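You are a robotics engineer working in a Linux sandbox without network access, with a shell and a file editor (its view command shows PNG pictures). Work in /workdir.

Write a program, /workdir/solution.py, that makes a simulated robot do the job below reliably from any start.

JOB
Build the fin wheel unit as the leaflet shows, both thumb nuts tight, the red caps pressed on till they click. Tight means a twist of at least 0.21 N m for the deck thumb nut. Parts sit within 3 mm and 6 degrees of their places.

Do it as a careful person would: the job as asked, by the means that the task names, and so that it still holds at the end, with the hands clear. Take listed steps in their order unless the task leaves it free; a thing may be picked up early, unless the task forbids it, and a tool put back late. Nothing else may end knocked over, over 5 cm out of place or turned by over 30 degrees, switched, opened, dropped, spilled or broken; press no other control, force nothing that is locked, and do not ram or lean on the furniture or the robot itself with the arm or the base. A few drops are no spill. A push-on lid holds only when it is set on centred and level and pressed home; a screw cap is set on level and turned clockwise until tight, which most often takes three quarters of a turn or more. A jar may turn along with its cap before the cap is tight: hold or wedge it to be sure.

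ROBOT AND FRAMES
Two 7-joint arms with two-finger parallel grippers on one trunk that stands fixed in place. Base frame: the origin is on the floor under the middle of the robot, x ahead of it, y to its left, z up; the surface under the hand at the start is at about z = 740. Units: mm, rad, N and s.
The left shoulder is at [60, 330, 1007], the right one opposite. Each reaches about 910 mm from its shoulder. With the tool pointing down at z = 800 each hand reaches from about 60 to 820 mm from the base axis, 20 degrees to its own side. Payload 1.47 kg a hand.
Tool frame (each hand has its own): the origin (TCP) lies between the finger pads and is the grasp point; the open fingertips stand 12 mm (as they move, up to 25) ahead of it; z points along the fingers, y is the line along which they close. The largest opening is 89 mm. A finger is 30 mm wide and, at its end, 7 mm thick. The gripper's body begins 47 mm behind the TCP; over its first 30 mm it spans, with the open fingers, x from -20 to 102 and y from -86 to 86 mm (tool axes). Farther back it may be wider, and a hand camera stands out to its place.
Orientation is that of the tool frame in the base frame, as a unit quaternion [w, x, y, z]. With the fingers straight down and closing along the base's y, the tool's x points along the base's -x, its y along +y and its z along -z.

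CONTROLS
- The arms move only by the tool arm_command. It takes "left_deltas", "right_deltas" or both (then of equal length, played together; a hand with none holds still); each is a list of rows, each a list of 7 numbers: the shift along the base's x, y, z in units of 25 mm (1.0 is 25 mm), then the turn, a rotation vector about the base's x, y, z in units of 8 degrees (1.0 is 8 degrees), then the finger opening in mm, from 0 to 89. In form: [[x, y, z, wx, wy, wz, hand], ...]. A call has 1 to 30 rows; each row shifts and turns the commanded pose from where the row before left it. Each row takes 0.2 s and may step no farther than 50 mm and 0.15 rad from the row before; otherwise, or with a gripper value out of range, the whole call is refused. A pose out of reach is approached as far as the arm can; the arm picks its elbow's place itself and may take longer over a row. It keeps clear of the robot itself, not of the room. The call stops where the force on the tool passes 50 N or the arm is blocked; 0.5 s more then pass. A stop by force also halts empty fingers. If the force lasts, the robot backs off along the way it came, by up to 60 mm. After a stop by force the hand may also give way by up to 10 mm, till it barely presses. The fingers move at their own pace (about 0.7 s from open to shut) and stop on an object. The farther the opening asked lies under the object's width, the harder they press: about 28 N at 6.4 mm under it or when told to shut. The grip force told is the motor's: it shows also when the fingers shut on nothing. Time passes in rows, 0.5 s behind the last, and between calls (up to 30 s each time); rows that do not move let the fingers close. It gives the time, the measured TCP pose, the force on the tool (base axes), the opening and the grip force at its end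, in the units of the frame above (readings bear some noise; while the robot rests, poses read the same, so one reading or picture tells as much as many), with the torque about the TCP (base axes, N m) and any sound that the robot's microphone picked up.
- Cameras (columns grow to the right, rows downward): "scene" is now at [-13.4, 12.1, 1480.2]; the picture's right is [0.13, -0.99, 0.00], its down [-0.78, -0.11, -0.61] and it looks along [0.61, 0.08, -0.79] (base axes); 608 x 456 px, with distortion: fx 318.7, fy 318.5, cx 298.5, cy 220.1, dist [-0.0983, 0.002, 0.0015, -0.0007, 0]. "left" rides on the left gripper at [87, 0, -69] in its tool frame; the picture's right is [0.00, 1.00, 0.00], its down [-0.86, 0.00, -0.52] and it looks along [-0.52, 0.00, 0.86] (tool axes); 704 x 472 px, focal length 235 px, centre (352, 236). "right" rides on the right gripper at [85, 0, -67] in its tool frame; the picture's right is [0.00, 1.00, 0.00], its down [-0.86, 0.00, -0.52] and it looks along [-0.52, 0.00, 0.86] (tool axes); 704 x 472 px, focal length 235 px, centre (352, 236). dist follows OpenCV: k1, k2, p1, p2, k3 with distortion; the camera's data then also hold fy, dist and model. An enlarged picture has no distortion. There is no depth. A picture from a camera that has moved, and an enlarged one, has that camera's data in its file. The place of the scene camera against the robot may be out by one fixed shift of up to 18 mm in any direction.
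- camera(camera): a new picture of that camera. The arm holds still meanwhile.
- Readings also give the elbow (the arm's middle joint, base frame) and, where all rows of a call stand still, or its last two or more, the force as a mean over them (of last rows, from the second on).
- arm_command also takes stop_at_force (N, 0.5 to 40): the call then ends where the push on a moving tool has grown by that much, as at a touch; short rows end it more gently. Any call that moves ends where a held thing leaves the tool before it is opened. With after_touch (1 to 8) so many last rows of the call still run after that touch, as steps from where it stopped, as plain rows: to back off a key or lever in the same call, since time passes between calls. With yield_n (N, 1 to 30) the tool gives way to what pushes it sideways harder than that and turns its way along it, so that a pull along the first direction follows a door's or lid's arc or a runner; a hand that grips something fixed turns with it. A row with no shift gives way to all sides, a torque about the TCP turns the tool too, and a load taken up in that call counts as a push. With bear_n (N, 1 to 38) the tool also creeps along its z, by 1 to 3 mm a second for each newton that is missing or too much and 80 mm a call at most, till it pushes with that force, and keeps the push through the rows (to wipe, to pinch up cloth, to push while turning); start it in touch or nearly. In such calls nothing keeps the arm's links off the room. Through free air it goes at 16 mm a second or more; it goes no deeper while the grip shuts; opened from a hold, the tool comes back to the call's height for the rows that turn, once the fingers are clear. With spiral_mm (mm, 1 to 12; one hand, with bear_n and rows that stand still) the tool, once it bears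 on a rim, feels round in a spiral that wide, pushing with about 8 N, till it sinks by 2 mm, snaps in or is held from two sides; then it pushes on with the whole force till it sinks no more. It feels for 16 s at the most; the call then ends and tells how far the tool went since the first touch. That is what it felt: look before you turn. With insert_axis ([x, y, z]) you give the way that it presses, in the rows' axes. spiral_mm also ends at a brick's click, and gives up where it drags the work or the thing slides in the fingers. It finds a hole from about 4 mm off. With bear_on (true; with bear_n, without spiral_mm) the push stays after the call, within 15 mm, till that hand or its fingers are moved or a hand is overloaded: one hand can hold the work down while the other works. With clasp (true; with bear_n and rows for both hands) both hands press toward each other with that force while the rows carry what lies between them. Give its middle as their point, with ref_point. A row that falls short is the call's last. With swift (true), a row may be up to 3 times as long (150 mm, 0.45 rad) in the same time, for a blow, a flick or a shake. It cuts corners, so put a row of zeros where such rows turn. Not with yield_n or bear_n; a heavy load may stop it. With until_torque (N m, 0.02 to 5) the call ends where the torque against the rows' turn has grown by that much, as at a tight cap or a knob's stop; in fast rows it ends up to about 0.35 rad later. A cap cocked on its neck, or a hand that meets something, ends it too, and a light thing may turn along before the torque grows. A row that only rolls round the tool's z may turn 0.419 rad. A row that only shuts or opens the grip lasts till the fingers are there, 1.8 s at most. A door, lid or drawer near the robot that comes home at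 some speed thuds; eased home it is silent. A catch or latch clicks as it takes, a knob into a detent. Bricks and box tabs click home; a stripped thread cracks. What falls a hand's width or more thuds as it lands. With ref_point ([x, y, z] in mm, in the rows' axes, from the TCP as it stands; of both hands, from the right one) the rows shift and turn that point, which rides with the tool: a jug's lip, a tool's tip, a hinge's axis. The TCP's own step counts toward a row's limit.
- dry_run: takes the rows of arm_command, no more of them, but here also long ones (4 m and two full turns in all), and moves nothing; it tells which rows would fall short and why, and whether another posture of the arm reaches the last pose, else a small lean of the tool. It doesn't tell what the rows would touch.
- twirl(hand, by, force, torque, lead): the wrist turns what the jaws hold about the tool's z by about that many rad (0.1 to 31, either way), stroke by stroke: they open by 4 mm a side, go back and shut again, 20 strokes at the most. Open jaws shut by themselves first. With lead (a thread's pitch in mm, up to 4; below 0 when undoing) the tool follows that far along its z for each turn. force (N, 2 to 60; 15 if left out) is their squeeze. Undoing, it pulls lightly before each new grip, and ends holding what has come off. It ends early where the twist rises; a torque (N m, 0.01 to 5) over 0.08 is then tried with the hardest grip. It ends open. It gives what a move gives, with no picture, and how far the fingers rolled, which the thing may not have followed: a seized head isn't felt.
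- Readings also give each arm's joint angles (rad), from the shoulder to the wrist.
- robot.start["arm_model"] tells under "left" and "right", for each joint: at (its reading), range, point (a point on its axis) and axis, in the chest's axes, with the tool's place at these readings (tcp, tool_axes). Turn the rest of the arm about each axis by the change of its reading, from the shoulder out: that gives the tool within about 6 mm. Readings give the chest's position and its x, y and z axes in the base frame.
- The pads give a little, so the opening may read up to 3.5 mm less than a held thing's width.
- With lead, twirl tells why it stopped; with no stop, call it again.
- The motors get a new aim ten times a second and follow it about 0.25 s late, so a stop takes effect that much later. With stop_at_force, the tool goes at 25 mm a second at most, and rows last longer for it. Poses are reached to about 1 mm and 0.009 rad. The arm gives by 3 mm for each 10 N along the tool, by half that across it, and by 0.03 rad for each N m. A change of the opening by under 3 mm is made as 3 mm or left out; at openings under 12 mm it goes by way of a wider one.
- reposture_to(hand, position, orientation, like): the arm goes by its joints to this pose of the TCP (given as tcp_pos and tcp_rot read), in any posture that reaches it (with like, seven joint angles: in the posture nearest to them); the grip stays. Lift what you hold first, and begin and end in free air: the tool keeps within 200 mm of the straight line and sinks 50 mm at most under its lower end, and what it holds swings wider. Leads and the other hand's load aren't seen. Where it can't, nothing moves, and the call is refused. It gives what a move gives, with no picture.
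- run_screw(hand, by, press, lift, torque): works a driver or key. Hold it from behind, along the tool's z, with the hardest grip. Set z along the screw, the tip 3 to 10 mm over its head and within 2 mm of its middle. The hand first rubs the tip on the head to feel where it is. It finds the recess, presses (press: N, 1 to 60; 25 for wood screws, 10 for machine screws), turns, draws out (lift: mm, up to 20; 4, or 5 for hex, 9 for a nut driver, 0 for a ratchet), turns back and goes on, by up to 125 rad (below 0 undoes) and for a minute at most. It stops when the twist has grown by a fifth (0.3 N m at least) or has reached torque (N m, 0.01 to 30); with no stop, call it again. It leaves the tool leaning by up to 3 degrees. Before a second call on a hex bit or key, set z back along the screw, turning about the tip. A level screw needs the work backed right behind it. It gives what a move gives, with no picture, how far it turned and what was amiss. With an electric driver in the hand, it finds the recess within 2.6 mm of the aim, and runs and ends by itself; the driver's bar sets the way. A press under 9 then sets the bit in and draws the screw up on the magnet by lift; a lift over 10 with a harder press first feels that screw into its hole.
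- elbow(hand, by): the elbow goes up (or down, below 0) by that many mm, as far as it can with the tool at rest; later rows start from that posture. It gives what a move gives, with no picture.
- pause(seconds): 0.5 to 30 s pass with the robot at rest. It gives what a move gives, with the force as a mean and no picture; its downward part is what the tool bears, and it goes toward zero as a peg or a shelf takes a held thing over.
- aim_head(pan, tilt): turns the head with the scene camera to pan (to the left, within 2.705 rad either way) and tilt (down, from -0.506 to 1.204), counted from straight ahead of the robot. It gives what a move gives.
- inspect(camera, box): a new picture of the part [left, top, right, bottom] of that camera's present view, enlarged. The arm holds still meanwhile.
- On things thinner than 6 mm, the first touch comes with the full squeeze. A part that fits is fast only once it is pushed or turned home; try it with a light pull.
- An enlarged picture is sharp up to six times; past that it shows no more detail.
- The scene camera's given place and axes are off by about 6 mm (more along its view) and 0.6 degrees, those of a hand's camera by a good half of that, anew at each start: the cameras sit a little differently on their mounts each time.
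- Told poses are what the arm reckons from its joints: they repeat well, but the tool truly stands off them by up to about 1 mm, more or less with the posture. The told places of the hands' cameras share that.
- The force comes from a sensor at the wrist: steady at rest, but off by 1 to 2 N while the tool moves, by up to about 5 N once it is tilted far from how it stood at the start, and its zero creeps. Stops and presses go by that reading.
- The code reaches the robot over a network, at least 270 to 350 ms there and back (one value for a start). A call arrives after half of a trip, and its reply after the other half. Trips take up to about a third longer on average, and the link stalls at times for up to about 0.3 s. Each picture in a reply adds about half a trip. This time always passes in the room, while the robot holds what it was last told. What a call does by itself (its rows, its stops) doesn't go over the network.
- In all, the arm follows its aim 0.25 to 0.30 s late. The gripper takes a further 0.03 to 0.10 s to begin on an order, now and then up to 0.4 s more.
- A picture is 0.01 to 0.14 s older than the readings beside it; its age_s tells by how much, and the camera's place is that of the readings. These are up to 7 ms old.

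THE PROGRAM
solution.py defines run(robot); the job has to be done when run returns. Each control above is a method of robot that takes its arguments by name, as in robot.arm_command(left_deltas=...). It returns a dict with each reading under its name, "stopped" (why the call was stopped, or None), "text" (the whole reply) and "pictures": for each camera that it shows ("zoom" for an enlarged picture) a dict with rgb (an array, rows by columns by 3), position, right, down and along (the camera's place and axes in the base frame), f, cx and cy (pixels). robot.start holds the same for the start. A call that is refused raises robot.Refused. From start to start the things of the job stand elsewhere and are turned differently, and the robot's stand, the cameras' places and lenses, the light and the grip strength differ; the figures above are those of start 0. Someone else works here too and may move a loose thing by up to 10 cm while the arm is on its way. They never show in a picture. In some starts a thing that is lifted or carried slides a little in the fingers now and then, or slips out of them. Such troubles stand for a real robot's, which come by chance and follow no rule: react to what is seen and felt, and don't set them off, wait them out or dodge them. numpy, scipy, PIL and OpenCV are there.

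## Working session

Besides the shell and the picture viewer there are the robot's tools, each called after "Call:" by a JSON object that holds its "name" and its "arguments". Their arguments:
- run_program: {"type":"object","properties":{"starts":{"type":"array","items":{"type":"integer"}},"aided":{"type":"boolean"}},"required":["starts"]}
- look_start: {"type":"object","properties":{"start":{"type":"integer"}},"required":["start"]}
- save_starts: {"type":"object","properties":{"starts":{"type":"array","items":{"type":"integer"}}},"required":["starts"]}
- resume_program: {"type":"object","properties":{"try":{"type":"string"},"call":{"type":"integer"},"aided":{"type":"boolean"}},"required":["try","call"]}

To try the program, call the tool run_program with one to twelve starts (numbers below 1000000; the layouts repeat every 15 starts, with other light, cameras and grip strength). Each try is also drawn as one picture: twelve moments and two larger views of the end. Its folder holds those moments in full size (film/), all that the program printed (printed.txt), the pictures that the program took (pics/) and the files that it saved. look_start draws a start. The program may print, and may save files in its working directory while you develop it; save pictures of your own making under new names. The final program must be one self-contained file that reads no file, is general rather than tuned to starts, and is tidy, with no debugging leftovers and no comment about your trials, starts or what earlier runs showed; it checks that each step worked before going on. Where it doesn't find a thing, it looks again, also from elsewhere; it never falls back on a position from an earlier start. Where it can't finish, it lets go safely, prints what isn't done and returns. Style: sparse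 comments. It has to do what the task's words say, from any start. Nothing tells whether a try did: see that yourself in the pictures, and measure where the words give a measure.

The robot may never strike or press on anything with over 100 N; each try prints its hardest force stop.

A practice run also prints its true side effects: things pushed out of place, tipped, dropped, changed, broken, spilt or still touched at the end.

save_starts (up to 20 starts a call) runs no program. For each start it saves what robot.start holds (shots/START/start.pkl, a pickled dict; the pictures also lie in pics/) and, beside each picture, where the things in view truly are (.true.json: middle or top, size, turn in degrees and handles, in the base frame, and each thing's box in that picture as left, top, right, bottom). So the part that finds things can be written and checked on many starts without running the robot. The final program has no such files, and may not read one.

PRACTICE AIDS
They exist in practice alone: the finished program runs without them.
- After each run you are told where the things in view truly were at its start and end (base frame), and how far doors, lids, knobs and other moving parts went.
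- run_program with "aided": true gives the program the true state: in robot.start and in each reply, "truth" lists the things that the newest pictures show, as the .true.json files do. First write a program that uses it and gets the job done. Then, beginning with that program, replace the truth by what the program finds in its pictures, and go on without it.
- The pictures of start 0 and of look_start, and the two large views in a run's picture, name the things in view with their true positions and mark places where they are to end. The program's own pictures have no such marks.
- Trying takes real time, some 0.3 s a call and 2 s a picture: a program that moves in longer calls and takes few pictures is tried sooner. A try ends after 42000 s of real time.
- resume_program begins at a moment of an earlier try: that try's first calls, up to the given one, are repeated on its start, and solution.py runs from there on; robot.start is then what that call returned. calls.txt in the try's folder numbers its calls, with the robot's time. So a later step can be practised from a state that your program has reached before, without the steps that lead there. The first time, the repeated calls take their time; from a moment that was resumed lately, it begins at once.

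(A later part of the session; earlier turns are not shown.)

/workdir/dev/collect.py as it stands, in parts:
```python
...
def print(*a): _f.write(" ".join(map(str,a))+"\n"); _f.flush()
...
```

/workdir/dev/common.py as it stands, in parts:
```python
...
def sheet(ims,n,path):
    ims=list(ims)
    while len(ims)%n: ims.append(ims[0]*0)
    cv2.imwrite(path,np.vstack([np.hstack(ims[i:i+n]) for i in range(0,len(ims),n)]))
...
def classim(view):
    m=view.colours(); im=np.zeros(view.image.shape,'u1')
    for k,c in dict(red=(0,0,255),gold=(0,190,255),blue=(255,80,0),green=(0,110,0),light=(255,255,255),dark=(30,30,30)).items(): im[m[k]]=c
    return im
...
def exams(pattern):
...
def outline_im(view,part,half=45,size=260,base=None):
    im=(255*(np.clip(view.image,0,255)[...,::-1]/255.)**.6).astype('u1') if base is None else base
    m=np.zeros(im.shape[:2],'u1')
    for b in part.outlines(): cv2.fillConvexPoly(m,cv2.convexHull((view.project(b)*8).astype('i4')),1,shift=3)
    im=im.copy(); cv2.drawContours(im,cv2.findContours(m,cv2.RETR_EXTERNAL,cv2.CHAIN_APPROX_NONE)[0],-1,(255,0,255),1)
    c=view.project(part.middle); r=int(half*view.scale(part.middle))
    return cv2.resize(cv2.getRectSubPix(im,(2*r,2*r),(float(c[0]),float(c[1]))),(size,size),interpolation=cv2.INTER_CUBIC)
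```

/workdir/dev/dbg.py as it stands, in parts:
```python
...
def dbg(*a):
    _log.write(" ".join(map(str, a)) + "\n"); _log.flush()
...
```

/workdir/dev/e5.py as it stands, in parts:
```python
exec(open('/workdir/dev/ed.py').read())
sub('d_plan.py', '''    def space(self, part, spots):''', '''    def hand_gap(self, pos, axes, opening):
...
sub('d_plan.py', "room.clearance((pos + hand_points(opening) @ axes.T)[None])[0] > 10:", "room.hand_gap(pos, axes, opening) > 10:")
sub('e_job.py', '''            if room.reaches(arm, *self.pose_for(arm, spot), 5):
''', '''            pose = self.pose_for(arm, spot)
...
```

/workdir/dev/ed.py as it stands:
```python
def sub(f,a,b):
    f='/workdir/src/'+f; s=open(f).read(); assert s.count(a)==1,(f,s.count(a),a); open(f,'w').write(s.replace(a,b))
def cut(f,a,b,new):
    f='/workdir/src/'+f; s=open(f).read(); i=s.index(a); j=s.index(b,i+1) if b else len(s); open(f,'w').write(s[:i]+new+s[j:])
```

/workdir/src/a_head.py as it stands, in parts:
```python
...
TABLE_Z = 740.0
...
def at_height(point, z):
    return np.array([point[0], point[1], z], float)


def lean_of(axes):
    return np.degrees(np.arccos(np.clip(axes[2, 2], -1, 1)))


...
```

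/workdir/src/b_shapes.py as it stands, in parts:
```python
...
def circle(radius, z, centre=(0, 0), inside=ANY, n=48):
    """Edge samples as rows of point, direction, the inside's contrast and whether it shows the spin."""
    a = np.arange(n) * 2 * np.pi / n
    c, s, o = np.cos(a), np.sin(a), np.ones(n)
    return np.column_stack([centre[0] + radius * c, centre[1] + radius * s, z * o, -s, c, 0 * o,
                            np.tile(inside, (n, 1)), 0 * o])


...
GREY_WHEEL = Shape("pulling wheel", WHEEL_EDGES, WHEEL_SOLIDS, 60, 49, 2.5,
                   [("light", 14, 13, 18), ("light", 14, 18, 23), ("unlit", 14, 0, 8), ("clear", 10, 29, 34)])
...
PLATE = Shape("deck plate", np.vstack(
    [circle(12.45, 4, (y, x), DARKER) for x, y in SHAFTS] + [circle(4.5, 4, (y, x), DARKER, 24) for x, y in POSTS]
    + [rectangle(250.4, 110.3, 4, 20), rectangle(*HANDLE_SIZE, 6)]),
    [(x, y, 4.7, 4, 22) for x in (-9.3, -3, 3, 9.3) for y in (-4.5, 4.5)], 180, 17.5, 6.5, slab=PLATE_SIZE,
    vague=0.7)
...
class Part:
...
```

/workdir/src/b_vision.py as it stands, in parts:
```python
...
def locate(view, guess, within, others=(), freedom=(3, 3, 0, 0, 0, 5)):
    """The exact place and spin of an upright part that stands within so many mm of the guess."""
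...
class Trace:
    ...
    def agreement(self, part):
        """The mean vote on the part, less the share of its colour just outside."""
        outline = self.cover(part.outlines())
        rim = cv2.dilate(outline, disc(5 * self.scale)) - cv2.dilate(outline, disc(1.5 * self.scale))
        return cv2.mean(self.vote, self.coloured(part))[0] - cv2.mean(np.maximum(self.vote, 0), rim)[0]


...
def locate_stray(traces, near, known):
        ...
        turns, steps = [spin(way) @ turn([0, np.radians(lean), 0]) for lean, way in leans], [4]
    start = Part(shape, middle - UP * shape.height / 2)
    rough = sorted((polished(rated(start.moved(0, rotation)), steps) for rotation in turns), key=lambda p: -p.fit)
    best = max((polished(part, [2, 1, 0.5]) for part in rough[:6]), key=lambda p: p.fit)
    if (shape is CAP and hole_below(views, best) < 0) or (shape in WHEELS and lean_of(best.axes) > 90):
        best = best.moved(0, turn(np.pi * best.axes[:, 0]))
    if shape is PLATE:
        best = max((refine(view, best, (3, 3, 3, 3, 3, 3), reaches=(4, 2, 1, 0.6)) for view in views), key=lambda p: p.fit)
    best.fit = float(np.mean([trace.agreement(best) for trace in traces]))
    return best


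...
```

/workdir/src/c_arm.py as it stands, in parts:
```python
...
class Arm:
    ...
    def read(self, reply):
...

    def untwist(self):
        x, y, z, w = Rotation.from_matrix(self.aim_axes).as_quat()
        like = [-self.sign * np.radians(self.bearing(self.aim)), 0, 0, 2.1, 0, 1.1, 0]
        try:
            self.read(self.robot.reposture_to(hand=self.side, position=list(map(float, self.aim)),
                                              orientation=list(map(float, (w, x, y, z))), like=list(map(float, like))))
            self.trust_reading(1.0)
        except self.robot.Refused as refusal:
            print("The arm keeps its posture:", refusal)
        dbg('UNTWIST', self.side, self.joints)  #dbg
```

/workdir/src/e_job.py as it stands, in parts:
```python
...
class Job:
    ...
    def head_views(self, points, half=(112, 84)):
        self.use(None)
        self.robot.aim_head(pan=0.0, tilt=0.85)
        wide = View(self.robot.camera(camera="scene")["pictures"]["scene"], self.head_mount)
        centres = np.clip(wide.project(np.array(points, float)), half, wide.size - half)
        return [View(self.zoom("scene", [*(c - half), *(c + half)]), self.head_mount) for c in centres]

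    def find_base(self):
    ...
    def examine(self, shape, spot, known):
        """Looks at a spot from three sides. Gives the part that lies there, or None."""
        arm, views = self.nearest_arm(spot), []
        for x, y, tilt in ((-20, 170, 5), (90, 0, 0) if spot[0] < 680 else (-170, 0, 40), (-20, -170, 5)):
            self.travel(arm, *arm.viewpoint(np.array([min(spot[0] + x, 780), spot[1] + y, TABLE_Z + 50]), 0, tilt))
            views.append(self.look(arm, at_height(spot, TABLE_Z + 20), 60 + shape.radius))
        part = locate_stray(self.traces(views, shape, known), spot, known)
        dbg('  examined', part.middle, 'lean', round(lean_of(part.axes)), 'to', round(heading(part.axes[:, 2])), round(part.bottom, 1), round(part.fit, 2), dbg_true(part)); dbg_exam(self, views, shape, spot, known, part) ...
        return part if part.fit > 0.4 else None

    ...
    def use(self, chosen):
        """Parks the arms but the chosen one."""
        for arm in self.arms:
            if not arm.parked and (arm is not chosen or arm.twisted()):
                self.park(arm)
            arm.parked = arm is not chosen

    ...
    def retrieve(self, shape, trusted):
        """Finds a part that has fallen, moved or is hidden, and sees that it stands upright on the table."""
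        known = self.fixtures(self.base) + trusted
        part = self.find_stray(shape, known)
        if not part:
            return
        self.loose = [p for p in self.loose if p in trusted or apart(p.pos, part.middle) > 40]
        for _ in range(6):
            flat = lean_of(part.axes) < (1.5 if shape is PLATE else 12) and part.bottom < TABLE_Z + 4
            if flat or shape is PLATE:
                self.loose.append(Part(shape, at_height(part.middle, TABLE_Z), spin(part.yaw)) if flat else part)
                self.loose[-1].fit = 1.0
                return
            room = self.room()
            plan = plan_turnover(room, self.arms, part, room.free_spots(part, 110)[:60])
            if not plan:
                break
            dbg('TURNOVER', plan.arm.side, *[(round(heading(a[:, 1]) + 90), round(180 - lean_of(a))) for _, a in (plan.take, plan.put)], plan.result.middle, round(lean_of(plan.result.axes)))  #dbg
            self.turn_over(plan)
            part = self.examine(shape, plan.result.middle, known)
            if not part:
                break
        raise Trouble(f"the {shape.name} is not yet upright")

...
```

Call:
{"name": "run_program", "arguments": {"starts": [5,13], "aided": true}}

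```text
start 5: the program ran to its end; ended at 748 s after 334 calls; force stops 0; side effects: none; picture: runs/030_start5/film.png
truly, at the start (base frame, mm): drive gear middle [650.0, -221.0, 763.0], turned -104.0 degrees; pulling wheel middle [473.0, 6.0, 747.0], turned -68.0 degrees; drive gear middle [634.0, -347.0, 763.0], turned 94.0 degrees; sealing wheel middle [486.0, 113.0, 747.0], turned 115.0 degrees; drive gear middle [494.0, -448.0, 763.0], turned -20.0 degrees; pulling wheel middle [570.0, -233.0, 747.0], turned 167.0 degrees; drive gear middle [581.0, -131.0, 763.0], turned 50.0 degrees; sealing wheel middle [585.0, 371.0, 747.0], turned 70.0 degrees; idler gear middle [754.0, -389.0, 751.0], turned 53.0 degrees; deck plate middle [686.0, 150.0, 751.0], turned -2.0 degrees; wheel cap middle [576.0, 284.0, 747.0], turned -9.0 degrees; wheel cap middle [478.0, 226.0, 747.0], turned -152.0 degrees; wheel cap middle [544.0, -38.0, 747.0], turned 9.0 degrees; wheel cap middle [862.0, 246.0, 747.0], turned 43.0 degrees; deck thumb nut middle [467.0, -167.0, 755.0], turned -30.0 degrees; deck thumb nut middle [809.0, -164.0, 755.0], turned 174.0 degrees
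truly, at the end (base frame, mm): drive gear middle [650.0, -221.0, 763.0], turned -104.0 degrees; pulling wheel middle [486.0, 17.0, 747.0], turned -39.0 degrees; drive gear middle [634.0, -347.0, 763.0], turned 94.0 degrees; sealing wheel middle [475.0, 116.0, 747.0], turned -62.0 degrees; drive gear middle [473.0, -431.0, 763.0], turned 46.0 degrees; pulling wheel middle [570.0, -233.0, 747.0], turned 167.0 degrees; drive gear middle [581.0, -131.0, 763.0], turned 50.0 degrees; sealing wheel middle [585.0, 371.0, 747.0], turned 70.0 degrees; idler gear middle [484.0, -286.0, 751.0], turned 97.0 degrees; deck plate middle [686.0, 150.0, 751.0], turned -2.0 degrees; wheel cap middle [576.0, 284.0, 747.0], turned -9.0 degrees; wheel cap middle [458.0, 239.0, 747.0], turned -161.0 degrees; wheel cap middle [544.0, -38.0, 747.0], turned 9.0 degrees; wheel cap middle [862.0, 246.0, 747.0], turned 43.0 degrees; deck thumb nut middle [457.0, -122.0, 755.0], turned -6.0 degrees

start 13: the program ran to its end; ended at 915 s after 438 calls; force stops 0; side effects: none; picture: runs/030_start13/film.png
truly, at the start (base frame, mm): drive gear middle [491.0, -313.0, 763.0], turned -67.0 degrees; pulling wheel middle [642.0, -170.0, 747.0], turned -37.0 degrees; drive gear middle [704.0, -274.0, 763.0], turned 2.0 degrees; sealing wheel middle [474.0, 157.0, 747.0], turned 17.0 degrees; drive gear middle [509.0, -183.0, 763.0], turned -92.0 degrees; pulling wheel middle [462.0, -102.0, 747.0], turned 91.0 degrees; drive gear middle [737.0, -170.0, 763.0], turned -162.0 degrees; sealing wheel middle [538.0, -27.0, 747.0], turned -17.0 degrees; idler gear middle [728.0, -439.0, 751.0], turned 98.0 degrees; deck plate middle [663.0, 245.0, 751.0], turned 7.0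 degrees; wheel cap middle [547.0, 49.0, 747.0], turned 92.0 degrees; wheel cap middle [609.0, 354.0, 747.0], turned 160.0 degrees; wheel cap middle [839.0, 47.0, 747.0], turned -106.0 degrees; wheel cap middle [480.0, 368.0, 747.0], turned 120.0 degrees; deck thumb nut middle [558.0, -102.0, 755.0], turned -143.0 degrees; deck thumb nut middle [852.0, -272.0, 755.0], turned 104.0 degrees
truly, at the end (base frame, mm):
```

```bash
cd /workdir && for s in 5 13; do echo == $s; grep -E "KNOCKED|examined|TURNOVER|RETRY|suspect|STOP|HEARD|turned over" runs/030_start$s/dbg.txt | cut -c1-190; done
```

```text
== 5
KNOCKED wheel cap [ 460. -320.  740.]
  suspect [ 467.31 -324.26  750.  ] 0.99
  examined [ 462.31 -319.76  754.18] lean 90 to -40 741.2 0.93 | true [-0.31 -1.24 -1.18] dyaw -0.0 tilt 90 z [735.0, 771.0]
TURNOVER right (-40, 0) (55, 60) [460.   240.   756.69] 30
  turned over [ 0.95  1.15 -0.29] [-1.1  0.9 -0.8] 26.0
  examined [459.   239.5  746.27] lean 3 to 112 740.6 0.94 | true [-1.   -0.5   0.73] dyaw -0.0 tilt 0 z [740.0, 754.0]
KNOCKED thumb nut [ 460. -120.  740.]
  suspect [ 455.31 -120.26  750.  ] 1.0
  examined [ 459.31 -116.76  752.32] lean 72 to -134 740.0 0.61 | true [-1.31  0.76 -0.32] dyaw 0.0 tilt 72 z [729.0, 775.0]
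TURNOVER left (226, 30) (-48, 45) [ 460.  -120.   755.4] 3
  turned over [-1.13 -0.43 -0.2 ] [-0.5  0.4  1.4] 27.9
  examined [ 458. -122.  755.] lean 0 to 0 740.0 0.58 | true [-1.  0.  0.] dyaw -0.0 tilt 0 z [740.0, 770.0]
KNOCKED drive gear [ 480. -420.  740.]
  suspect [ 493.31 -432.26  750.  ] 1.0
  examined [ 497.31 -437.26  757.62] lean 116 to -48 740.0 0.69 | true [-2.31  0.26  0.38] dyaw -15.8 tilt 118 z [723.0, 793.0]
TURNOVER right (-48, 30) (48, 45) [ 480.   -420.    775.99] 41
  turned over [-0.08 -0.4  -0.11] [-0.9  0.2 -0.8] 54.2
  examined [ 475. -431.  763.] lean 0 to 0 740.0 0.89 | true [-2.  0.  0.] dyaw 27.0 tilt 0 z [740.0, 786.0]
KNOCKED idler gear [ 500. -320.  740.]
  suspect [ 535.31 -346.26  750.  ] 0.9
  examined [ 531.31 -342.26  754.8 ] lean 133 to 144 740.0 0.67 | true [-0.31  0.26  0.2 ] dyaw -0.0 tilt 136 z [725.0, 784.0]
TURNOVER right (-36, 60) (64, 30) [ 480.   -300.    763.42] 43
  turned over [0.71 1.44 0.18] [ 1.1 -0.5  0.9] 44.0
  examined [ 484.   -286.5   752.63] lean 3 to -152 740.4 0.56 | true [ 0.    0.5  -1.63] dyaw 0.0 tilt 0 z [740.0, 762.0]
KNOCKED sealing wheel [480. 120. 740.]
  suspect [487.31 117.74 750.  ] 0.69
  examined [477.31 117.74 764.66] lean 88 to -49 740.0 0.52 | true [-1.31  1.26  0.34] dyaw -1.9 tilt 90 z [731.0, 799.0]
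TURNOVER left (-49, 0) (-27, 60) [480.   120.   757.81] 28
  turned over [0.24 0.18 4.73] [-0.9  0.4 -0.4] 49.6
  examined [475. 116. 747.] lean 0 to -78 740.0 0.74 | true [0. 0. 0.] dyaw -26.3 tilt 180 z [740.0, 754.0]
KNOCKED pulling wheel [480.  20. 740.]
  suspect [449.31 431.74 750.  ] 1.0
  examined [389.31 463.74 747.  ] lean 0 to 0 740.0 0.0 | true [  92.69 -446.74   18.  ] dyaw 12.0 tilt 90 z [731.0, 798.0]
  suspect [449.31 481.74 750.  ] 1.0
  examined [389.31 473.74 747.  ] lean 0 to 0 740.0 0.0 | true [  92.69 -456.74   18.  ] dyaw 12.0 tilt 90 z [731.0, 798.0]
  suspect [449.31 531.74 750.  ] 1.0
  examined [389.31 591.74 747.  ] lean 0 to 0 740.0 0.0 | true [  92.69 -574.74   18.  ] dyaw 12.0 tilt 90 z [731.0, 798.0]
  suspect [955.31 157.74 750.  ] 0.94
  examined [931.31 117.74 822.5 ] lean 68 to -135 797.2 0.01 | true [-449.31 -100.74  -57.5 ] dyaw 17.3 tilt 90 z [731.0, 798.0]
  suspect [449.31  27.74 750.  ] 0.44
  examined [481.31  16.24 764.64] lean 88 to -80 740.0 0.6 | true [0.69 0.76 0.36] dyaw -0.4 tilt 90 z [731.0, 798.0]
TURNOVER left (-80, 0) (-6, 60) [480.    20.   757.71] 28
  turned over [1.25 0.52 1.53] [-1.1  0.5  0.8] 49.3
  examined [486.5   18.   750.18] lean 8 to -57 740.0 0.48 | true [-0.5  -1.   -3.18] dyaw -5.8 tilt 0 z [740.0, 754.0]
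== 13
KNOCKED wheel cap [ 580. -440.  740.]
  suspect [ 583.91 -445.53  750.  ] 0.99
  examined [ 581.91 -443.03  753.09] lean 88 to 32 740.0 0.89 | true [ 2.09  1.03 -0.09] dyaw -0.0 tilt 90 z [736.0, 770.0]
TURNOVER right (32, 30) (-12, 15) [ 580.   -440.    753.17] 43
  turned over [-0.27 -0.87 -1.02] [-0.1  0.3  0.6] 25.9
  examined [ 570.   -441.    745.64] lean 3 to 136 740.0 0.9 | true [1.   0.   1.36] dyaw -0.0 tilt 0 z [740.0, 754.0]
KNOCKED thumb nut [460.  40. 740.]
  suspect [455.91  40.47 750.  ] 1.0
  examined [460.41  37.47 752.41] lean 72 to 120 740.0 0.59 | true [ 0.59 -0.47 -0.41] dyaw -0.0 tilt 72 z [733.0, 772.0]
TURNOVER left (-60, 45) (10, 30) [460.   400.   755.36] 3
  turned over [ 0.67 -0.69  1.06] [ 0.1  0.2 -0.2] 28.1
  examined [460.   398.   755.16] lean 1 to 145 740.0 0.81 | true [ 0.    0.   -0.16] dyaw -0.0 tilt 0 z [740.0, 770.0]
KNOCKED drive gear [560. 460. 740.]
  suspect [577.91 470.47 750.  ] 0.99
  examined [578.91 477.97 757.76] lean 116 to 59 740.0 0.68 | true [-1.91  0.03  0.24] dyaw 8.2 tilt 118 z [723.0, 793.0]
TURNOVER left (59, 30) (-58, 45) [ 480.   -340.    775.96] 41
  turned over [-0.64 -0.09  0.13] [ 0.3  0.  -0.5] 54.4
  examined [ 477.5 -339.5  763. ] lean 0 to 0 740.0 0.86 | true [1.5 0.5 0. ] dyaw -0.1 tilt 0 z [740.0, 786.0]
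KNOCKED idler gear [ 580. -280.  740.]
  suspect [ 585.91 -289.53  750.  ] 0.86
  examined [ 580.41 -279.53  762.09] lean 93 to -35 740.0 0.66 | true [ 0.59  1.53 -0.09] dyaw 0.0 tilt 90 z [736.0, 789.0]
TURNOVER right (-35, 0) (41, 60) [480.    40.   763.26] 33
  turned over [ 0.11  0.84 -0.28] [0.  1.2 0.4] 43.9
  examined [473.5   36.   754.96] lean 11 to 119 740.0 0.42 | true [ 1.5   0.   -3.96] dyaw -0.0 tilt 0 z [740.0, 762.0]
KNOCKED sealing wheel [ 580. -280.  740.]
  suspect [ 609.91 -293.53  750.  ] 0.4
  examined [ 581.91 -277.03  764.83] lean 85 to 148 740.0 0.58 | true [2.09 0.03 0.17] dyaw 0.9 tilt 90 z [730.0, 799.0]
TURNOVER right (-32, 15) (35, 30) [ 580.   -280.    761.05] 40
  turned over [-0.03  0.43  0.6 ] [-0.1 -0.5 -2. ] 49.7
  examined [ 584.   -272.5   748.08] lean 3 to 84 740.0 0.76 | true [ 0.   -4.5  16.92] dyaw -6.8 tilt 90 z [730.0, 799.0]
KNOCKED pulling wheel [480. 140. 740.]
  suspect [497.91 146.47 750.  ] 0.52
  examined [478.41 146.47 765.19] lean 80 to 124 739.8 0.34 | true [ -16.41 -248.47  -18.19] dyaw 15.3 tilt 0 z [740.0, 754.0]
  suspect [ 343.91 -721.53  750.  ] 0.0
  suspect [953.91 216.47 750.  ] 0.52
  examined [933.91 172.47 810.  ] lean 34 to -116 790.4 0.11 | true [-291.91 -342.47  -63.  ] dyaw -4.3 tilt 0 z [740.0, 754.0]
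  suspect [449.91 172.47 750.  ] 0.46
  examined [482.41 141.47 764.83] lean 84 to -51 739.9 0.4 | true [ -20.41 -243.47  -17.83] dyaw -15.8 tilt 0 z [740.0, 754.0]
  suspect [ 621.91 -123.53  750.  ] 0.25
  examined [ 649.91 -164.53  761.49] lean 42 to 1 740.0 -0.09 | true [ -7.91  -5.47 -14.49] dyaw -28.9 tilt 0 z [740.0, 754.0]
  suspect [ 983.91 -289.53  750.  ] 1.0
  examined [ 931.91 -225.53  796.  ] lean 87 to -114 771.2 0.04 | true [-289.91   55.53  -49.  ] dyaw 4.6 tilt 0 z [740.0, 754.0]
  suspect [ 939.91 -265.53  750.  ] 0.76
  examined [ 935.91 -221.53  812.5 ] lean 81 to -110 787.3 0.18 | true [-293.91   51.53  -65.5 ] dyaw -9.4 tilt 0 z [740.0, 754.0]
  suspect [1033.91 -281.53  750.  ] 0.5
  examined [1093.91 -229.53  757.91] lean 24 to 2 741.5 0.0 | true [-451.91   59.53  -10.91] dyaw 20.3 tilt 0 z [740.0, 754.0]
  suspect [723.91 114.47 750.  ] 0.15
  examined [713.91  59.47 863.  ] lean 83 to -62 837.9 -0.01 | true [ -71.91 -229.47 -116.  ] dyaw -13.7 tilt 0 z [740.0, 754.0]
  suspect [621.91 114.47 750.  ] 0.13
  examined [578.91  64.47 862.  ] lean 79 to -91 836.7 -0.27 | true [-116.91 -166.47 -115.  ] dyaw -20.4 tilt 0 z [740.0, 754.0]
  suspect [409.91 258.47 750.  ] 0.0
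  suspect [ 725.91 -115.53  750.  ] 0.17
  examined [ 736.41 -177.53  756.72] lean 25 to -56 740.0 -0.09 | true [-94.41   7.53  -9.72] dyaw 8.4 tilt 0 z [740.0, 754.0]
  suspect [ 621.91 -115.53  750.  ] 0.09
  suspect [479.91 138.47 750.  ] 0.63
  examined [482.41 143.47 764.65] lean 87 to -50 739.9 0.45 | true [ -20.41 -245.47  -17.65] dyaw -11.9 tilt 0 z [740.0, 754.0]
TURNOVER left (-50, 0) (-45, 60) [560.   460.   757.44] 27
  turned over [ 0.3  -1.74  0.59] [ 0.1  0.  -0.4] 49.1
  examined [560.   455.   753.01] lean 15 to -132 740.0 0.55 | true [ -98.   -557.     -6.01] dyaw -12.3 tilt 0 z [740.0, 754.0]
TURNOVER left (48, 0) (15, 0) [560.   460.   753.01] 15
  turned over [-0.12 -0.53  0.56] [ 0.3  0.4 -1.7] 49.1
  examined [561.5  458.   753.97] lean 17 to 168 740.0 0.55 | true [ -99.5  -560.     -6.97] dyaw -8.0 tilt 0 z [740.0, 754.0]
TURNOVER left (-12, 0) (15, 0) [560.   460.   753.97] 17
  turned over [ 0.55  0.26 -0.54] [ 0.3  0.5 -0.2] 49.1
  examined [560.5  460.   749.82] lean 7 to 172 740.0 0.57 | true [ -98.5  -562.     -2.82] dyaw 18.4 tilt 0 z [740.0, 754.0]
```

View /workdir/runs/030_start13/film.png

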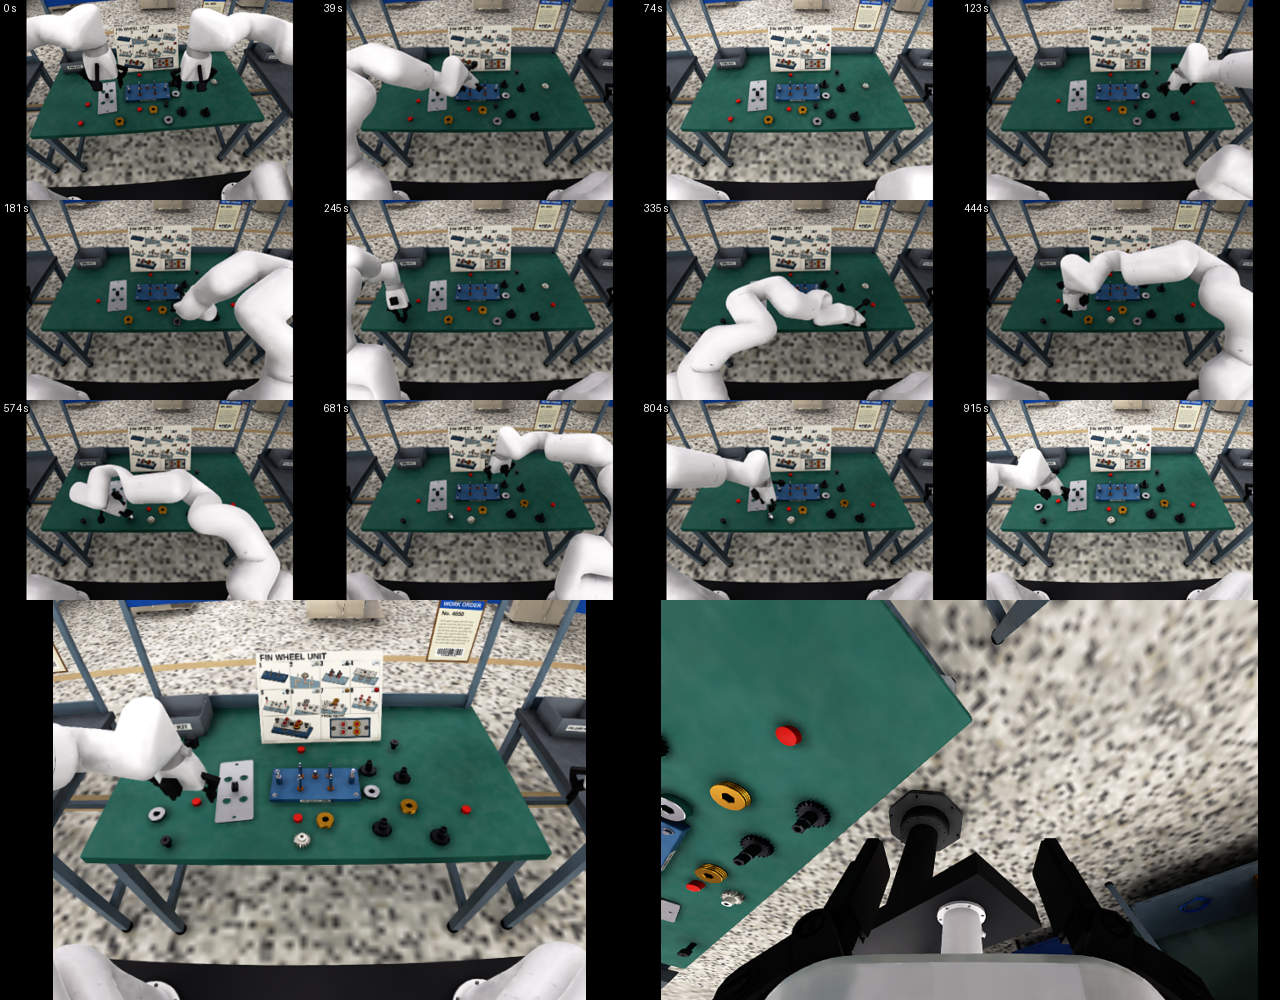

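```bash
cd /workdir && cat dev/exam.py dev/common.py | head -120
```

```text
exec(open('/workdir/dev/common.py').read())
E=list(exams(sys.argv[1])); ks=eval(sys.argv[2]) if len(sys.argv)>2 else range(len(E))
rows=[]
for k in ks:
    d=E[k]; t=time.time()
    out=d['beyond']; bey=lambda p: np.any([out(p+o) for o in ([0,0,0],[-20,0,0],[20,0,0])],axis=0)
    p=locate_stray([Trace(v,d['shape'],d['known'],bey) for v in d['views']],d['spot'],d['known'])
    n={'thumb nut':'deck thumb nut'}.get(d['name'],d['name']); c=[x for x in d['truth'] if x['name']==n]
    tr=min(c,key=lambda x:np.linalg.norm(p.middle-x['centre'])) if c else dict(centre=[0,0,0],tilt=-1)
    print(k,d['name'],'fit %.2f lean %d/%d'%(p.fit,lean_of(p.axes),tr['tilt']),np.round(p.middle-tr['centre']),'to',round(heading(p.axes[:,2])),'%.0fs'%(time.time()-t), round(hole_below(d['views'],p),2) if d['shape'] is CAP else '')
    rows+=[outline_im(v,p,d['shape'].radius+16,200) for v in d['views']]
sheet(rows,9,'/workdir/dev/o.png')
import pickle,glob,sys,time,json
for f in sorted(glob.glob('/workdir/src/*.py')): exec(compile(open(f).read(),f,'exec'),globals())
def dbg(*a): pass
dbg_pic=dbg_true=dbg_truth=dbg_keep=dbg_text=dbg
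NAME={'drive gear':GEAR,'idler gear':IDLER,'pulling wheel':GREY_WHEEL,'sealing wheel':GOLD_WHEEL,'deck thumb nut':NUT,'wheel cap':CAP,'deck plate':PLATE}
def mkview(l,mount=np.zeros(6)): return View(l['pic'],mount,(l['pos'],l['axes'],l['opening']) if l['cam']!='scene' else None)
def overlay(view,parts,zoom=2,half=None,others=(),gamma=.6):
    im=(255*(np.clip(view.image,0,255)[...,::-1]/255.)**gamma).astype('u1'); im=cv2.resize(im,None,fx=zoom,fy=zoom,interpolation=cv2.INTER_CUBIC)
    for p in parts:
        uv=(view.project(p.point(p.shape.edges[unhidden(view,p,others),:3]))+.5)*zoom-.5
        for u in uv: cv2.circle(im,(int(u[0]*16),int(u[1]*16)),12,(0,0,255) if p.shape is not CAP else (255,255,0),-1,cv2.LINE_AA,4)
    if half:
        c=(view.project(parts[0].point(UP*parts[0].shape.height/2))*zoom); r=int(half*view.scale(parts[0].pos)*zoom)
        im=cv2.resize(cv2.getRectSubPix(im,(2*r,2*r),(float(c[0]),float(c[1]))),(380,380),interpolation=cv2.INTER_AREA)
    return im
def sheet(ims,n,path):
    ims=list(ims)
    while len(ims)%n: ims.append(ims[0]*0)
    cv2.imwrite(path,np.vstack([np.hstack(ims[i:i+n]) for i in range(0,len(ims),n)]))
np.set_printoptions(precision=2,suppress=True,linewidth=200)
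def classim(view):
    m=view.colours(); im=np.zeros(view.image.shape,'u1')
    for k,c in dict(red=(0,0,255),gold=(0,190,255),blue=(255,80,0),green=(0,110,0),light=(255,255,255),dark=(30,30,30)).items(): im[m[k]]=c
    return im
BYNAME={s.name:s for s in SMALL_PARTS+[PLATE]}
def kept(pattern):
    for f in sorted(glob.glob(f'/workdir/runs/{pattern}/views.pkl')):
        with open(f,'rb') as h:
            while True:
                try: d=pickle.load(h)
                except EOFError: break
                v=View.__new__(View); v.pos,v.axes,v.f,v.centre=d['cam']; v.image=d['rgb'].astype('f4'); v.size=np.array(v.image.shape[1::-1]); v.hand=d['hand']
                d['view']=v; d['run']=f.split('/')[-2]; d['part']=Part(BYNAME[d['name']],d['pos'],d['axes'],d['fit']); yield d
def loadpic(path):
    j=json.load(open(path[:-4]+'.json')); j={k:(np.array(v) if isinstance(v,list) else v) for k,v in j.items()}
    j['rgb']=cv2.imread(path)[...,::-1].copy(); return j
dbg_exam=dbg_nuts=dbg
BYNAME['base']=BASE
def exams(pattern):
    for f in sorted(glob.glob(f'/workdir/runs/{pattern}/exam.pkl')):
        with open(f,'rb') as h:
            while True:
                try: d=pickle.load(h)
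                except EOFError: break
                vs=[]
                for x in d['views']:
                    v=View.__new__(View); v.pos,v.axes,v.f,v.centre=x['cam']; v.image=x['rgb'].astype('f4'); v.size=np.array(v.image.shape[1::-1]); v.hand=x['hand']; vs.append(v)
                d['views']=vs; d['run']=f.split('/')[-2]; d['shape']=BYNAME[d['name']]; d['known']=[Part(BYNAME[n],p,a) for n,p,a in d['known']]
                d['part']=Part(d['shape'],*d['found'])
                out=np.unpackbits(d['outside'])[:np.prod(d['oshape'])].reshape(d['oshape'])>0
                def beyond(points,out=out,low=d['low']):
                    i=np.clip(np.round((points[...,:2]-low)/2).astype(int),0,np.array(out.shape)-1); return out[i[...,0],i[...,1]]
                d['beyond']=beyond; yield d
def outline_im(view,part,half=45,size=260,base=None):
    im=(255*(np.clip(view.image,0,255)[...,::-1]/255.)**.6).astype('u1') if base is None else base
    m=np.zeros(im.shape[:2],'u1')
    for b in part.outlines(): cv2.fillConvexPoly(m,cv2.convexHull((view.project(b)*8).astype('i4')),1,shift=3)
    im=im.copy(); cv2.drawContours(im,cv2.findContours(m,cv2.RETR_EXTERNAL,cv2.CHAIN_APPROX_NONE)[0],-1,(255,0,255),1)
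    c=view.project(part.middle); r=int(half*view.scale(part.middle))
    return cv2.resize(cv2.getRectSubPix(im,(2*r,2*r),(float(c[0]),float(c[1]))),(size,size),interpolation=cv2.INTER_CUBIC)
```

```bash
cd /workdir && cat > dev/t21.py <<'EOF'
exec(open('/workdir/dev/common.py').read())
E=[d for d in exams('030*') if d['shape'] is GREY_WHEEL and d['part'].fit>=0 and d['found'][2]>0.3]
rows=[]
for d in E[:6]:
    for v in d['views']:
        rows+=[outline_im(v,d['part'],45,200), outline_im(v,d['part'],45,200,classim(v))]
sheet(rows,6,'/workdir/dev/o.png')
for d in exams('03*'):
    if d['found'][2]>0.3 and lean_of(d['part'].axes)<35:
        g=Part(d['shape'],at_height(d['part'].middle,TABLE_Z))
        print(d['name'],round(lean_of(d['part'].axes)),[round(locate(v,g,8,d['known']).fit,2) for v in d['views']])
for d in exams('03*'):
    if d['found'][2]>0.3 and lean_of(d['part'].axes)>35:
        g=Part(d['shape'],at_height(d['part'].middle,TABLE_Z))
        print('  NOT',d['name'],round(lean_of(d['part'].axes)),[round(locate(v,g,8,d['known']).fit,2) for v in d['views']])
EOF
python3 dev/t21.py
```

```text
wheel cap 3 [0.93, 0.89, 0.84]
thumb nut 1 [0.77, 0.78, 0.8]
drive gear 0 [0.92, 0.94, 0.95]
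idler gear 11 [0.0, 0.67, 0.7]
sealing wheel 3 [0.94, 1.0, 0.98]
pulling wheel 15 [0.9, 0.95, 0.9]
pulling wheel 17 [0.88, 0.96, 0.94]
pulling wheel 7 [0.89, 0.95, 0.85]
wheel cap 3 [0.84, 0.86, 0.85]
thumb nut 0 [0.62, 0.85, 0.72]
drive gear 0 [0.82, 0.98, 0.83]
idler gear 3 [0.66, 0.71, 0.61]
sealing wheel 0 [0.58, 1.0, 0.87]
pulling wheel 8 [0.73, 1.0, 0.39]
  NOT wheel cap 88 [0.23, 0.27, 0.18]
  NOT thumb nut 72 [0.24, 0.12, 0.12]
  NOT drive gear 116 [0.26, 0.18, 0.13]
  NOT idler gear 93 [0.27, 0.11, 0.17]
  NOT sealing wheel 85 [0.18, 0.3, 0.32]
  NOT pulling wheel 80 [0.18, 0.18, 0.15]
  NOT pulling wheel 84 [0.2, 0.17, 0.16]
  NOT pulling wheel 87 [0.17, 0.16, 0.19]
  NOT wheel cap 90 [0.21, 0.28, 0.2]
  NOT thumb nut 72 [0.35, 0.16, 0.32]
  NOT drive gear 116 [0.14, 0.21, 0.15]
  NOT idler gear 133 [0.22, 0.15, 0.15]
  NOT sealing wheel 88 [0.18, 0.19, 0.27]
  NOT pulling wheel 88 [0.19, 0.1, 0.17]
```

View /workdir/dev/o.png

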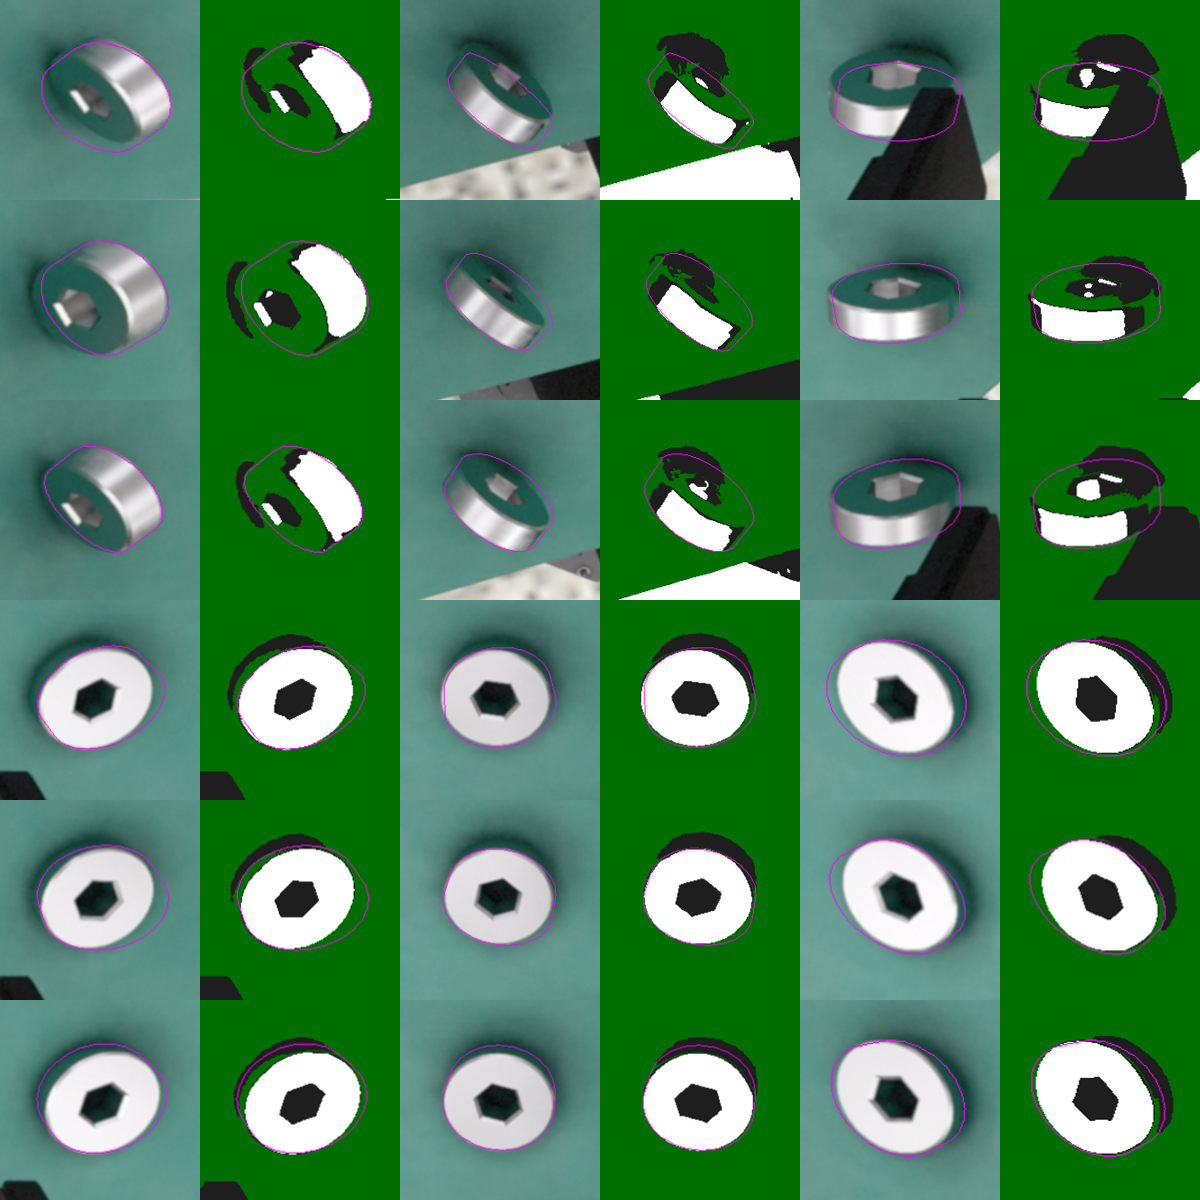

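```bash
cd /workdir && cat > dev/e6.py <<'EOF'
exec(open('/workdir/dev/ed.py').read())
sub('b_vision.py', '''    best.fit = float(np.mean([trace.agreement(best) for trace in traces]))
    return best
''', '''    elif lean_of(best.axes) < 35:
        standing = [locate(view, Part(shape, at_height(best.middle, TABLE_Z)), 8, known) for view in views]
        if np.median([part.fit for part in standing]) > 0.5:
            return max(standing, key=lambda p: p.fit)
    best.fit = float(np.mean([trace.agreement(best) for trace in traces]))
    return best
''')
sub('e_job.py', "return part if part.fit > 0.4 else None", "return part if part.fit > 0.28 else None")
sub('e_job.py', "(1.5 if shape is PLATE else 12)", "(1.5 if shape is PLATE else 8)")
EOF
python3 dev/e6.py; cat > dev/t22.py <<'EOF'
exec(open('/workdir/dev/common.py').read())
E=[d for d in exams('030_start5') if d['shape'] is GREY_WHEEL]
d=E[0]
out=np.unpackbits(d['outside'])[:np.prod(d['oshape'])].reshape(d['oshape'])
im=np.dstack([out*255]*3).astype('u1')
for e in E:
    i=np.round((e['spot'][:2]-d['low'])/2).astype(int); cv2.circle(im,(int(i[1]),int(i[0])),4,(0,0,255),-1)
im=im[::-1,::-1]
v=[cv2.resize(x.image[...,::-1].astype('u1'),(360,241)) for x in d['views'][:2]]
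cv2.imwrite('/workdir/dev/o.png',np.vstack([im,np.hstack(v)]))
print(d['low'])
EOF
python3 dev/t22.py
```

```text
[ 345.31 -770.26]
```

View /workdir/dev/o.png

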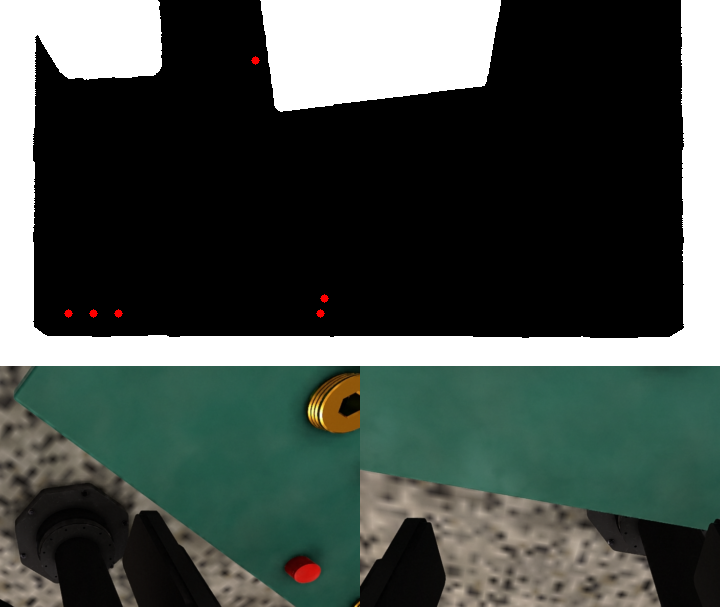

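```bash
cd /workdir && ls runs/030_start5/pics | grep -c png; ls runs/030_start5/pics | grep scene | grep png | tail -5; grep -n -E "aim_head|inspect.*scene" runs/030_start5/calls.txt | tail -5 | cut -c1-150; grep -E "UNTWIST|survey" runs/030_start5/dbg.txt | tail -3 | cut -c1-250
```

```text
104
120_scene.png
171_scene.png
219_scene.png
266_scene.png
314_scene.png
93:93 213.3 s aim_head
138:138 320.2 s aim_head
182:182 414.6 s aim_head
225:225 514.2 s aim_head
270:270 622.6 s aim_head
survey dri:578,-131 dri:469,-428 dri:628,-344 dri:645,-219 whe:459,240 whe:544,-37 thu:456,-121 pul:472,6 whe:577,284 pul:568,-232 thu:808,-164 sea:587,372 idl:483,-286 whe:860,246 dec:687,150 0
survey dri:578,-131 dri:469,-428 dri:628,-344 dri:645,-219 whe:459,240 whe:544,-37 thu:456,-121 whe:577,285 pul:568,-232 sea:474,116 thu:808,-164 idl:483,-286 whe:860,246 sea:586,370 idl:725,477 idl:656,438 idl:692,456 idl:511,400 idl:471,401 dec:687
UNTWIST left [-0.529, -0.086, -0.155, 2.157, -0.014, 1.073, 0.017]
```

```bash
cd /workdir && ls runs/030_start5/pics | grep png | tail -28 | tr '\n' ' '; python3 -c "
import cv2,numpy as np,glob
f=sorted(glob.glob('/workdir/runs/030_start5/pics/*_scene.png'))[-2:]
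cv2.imwrite('/workdir/dev/o.png',np.hstack([cv2.imread(x) for x in f]))"; sed -n 262,274p runs/030_start5/calls.txt | cut -c1-120; tail -40 runs/030_start5/dbg.txt | grep -n -E "shut|survey|UNTWIST|KNOCKED|OFF|SHORT" | cut -c1-150
```

```text
290_zoom.png 292_zoom.png 294_zoom.png 298_zoom.png 302_zoom.png 314_scene.png 315_zoom.png 316_zoom.png 317_zoom.png 319_zoom.png 321_zoom.png 323_zoom.png 326_zoom.png 328_zoom.png 330_zoom.png 333_zoom.png 335_zoom.png 337_zoom.png 341_zoom.png 344_zoom.png 348_zoom.png 352_zoom.png 355_zoom.png 357_zoom.png 359_zoom.png 376_zoom.png 378_zoom.png 380_zoom.png 262 599.5 s arm_command
263 601.3 s arm_command
264 604.4 s arm_command
265 608.5 s arm_command
266 613.3 s arm_command
267 614.6 s arm_command
268 616.6 s arm_command
269 621.3 s arm_command
270 622.6 s aim_head
271 623.0 s camera
272 623.5 s inspect
273 624.0 s inspect
274 624.5 s inspect
3:  shut 44.0 56.61801275472519 [-0.46  0.32 -0.46] [ 1.  -0.6  1.4]
8:  shut 48.7 [-0.26  0.4   0.22] [-1.1  0.7 -0.7] [-0.   0.8  0.8]
9:KNOCKED sealing wheel [480. 120. 740.]
10:UNTWIST right [-0.67, -0.086, -0.019, 2.161, -0.002, 1.066, 0.009]
11:survey dri:578,-131 dri:469,-428 dri:628,-344 dri:645,-219 whe:459,240 whe:544,-37 thu:456,-121 pul:472,6 whe:577,284 pul:568,-232 thu:808,-164 sea
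15:  shut 49.6 60.95752679990496 [ 0.02 -0.32  0.35] [-0.6 -0.1  0.3]
16:  OFF [ 0.24  0.18 12.73] [-0.11 -0.   -0.06]
21:  shut 49.3 [-0.67  0.9   0.42] [-0.6  0.2  1.1] [ 2.   1.  -1.2]
22:KNOCKED pulling wheel [480.  20. 740.]
23:survey dri:578,-131 dri:469,-428 dri:628,-344 dri:645,-219 whe:459,240 whe:544,-37 thu:456,-121 whe:577,285 pul:568,-232 sea:474,116 thu:808,-164 i
35:  shut 49.3 60.925159031466094 [-0.22 -0.53  0.86] [-0.1  0.   0. ]
36:  SHORT left hand out of reach, approached as far as the arm can: row 13 (row 13: the arm would meet the robot's body; short by 7.0 mm and 0.0 rad)
37:  OFF [0.95 0.12 7.13] [-0.22 -0.2  -0.31]
39:UNTWIST left [-0.529, -0.086, -0.155, 2.157, -0.014, 1.073, 0.017]
```

View /workdir/dev/o.png

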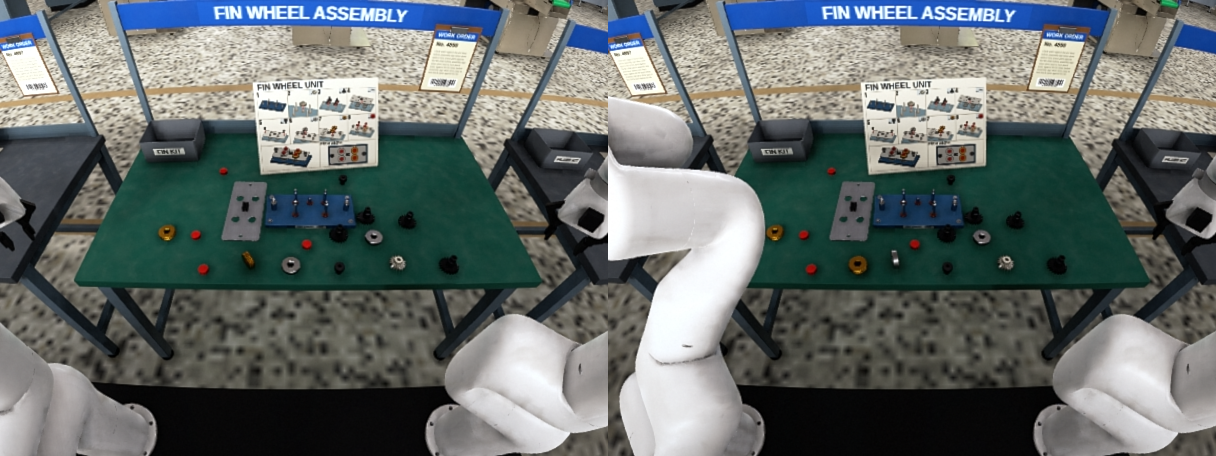

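```bash
cd /workdir && cat > dev/e7.py <<'EOF'
exec(open('/workdir/dev/ed.py').read())
sub('e_job.py', '''        self.use(None)
        self.robot.aim_head(''', '''        self.use(None)
        for arm in self.arms:
            dbg('  parked', arm.side, arm.joints)  #dbg
            if abs(arm.joints[1]) > 0.35:
                arm.untwist()
        self.robot.aim_head(''')
sub('c_arm.py', '''    def untwist(self):
''', '''    def untwist(self):
        """Takes the posture with the upper arm upright, which is also out of the head's view."""
''')
EOF
python3 dev/e7.py && python3 dev/build.py
```

```text
1707 lines
```

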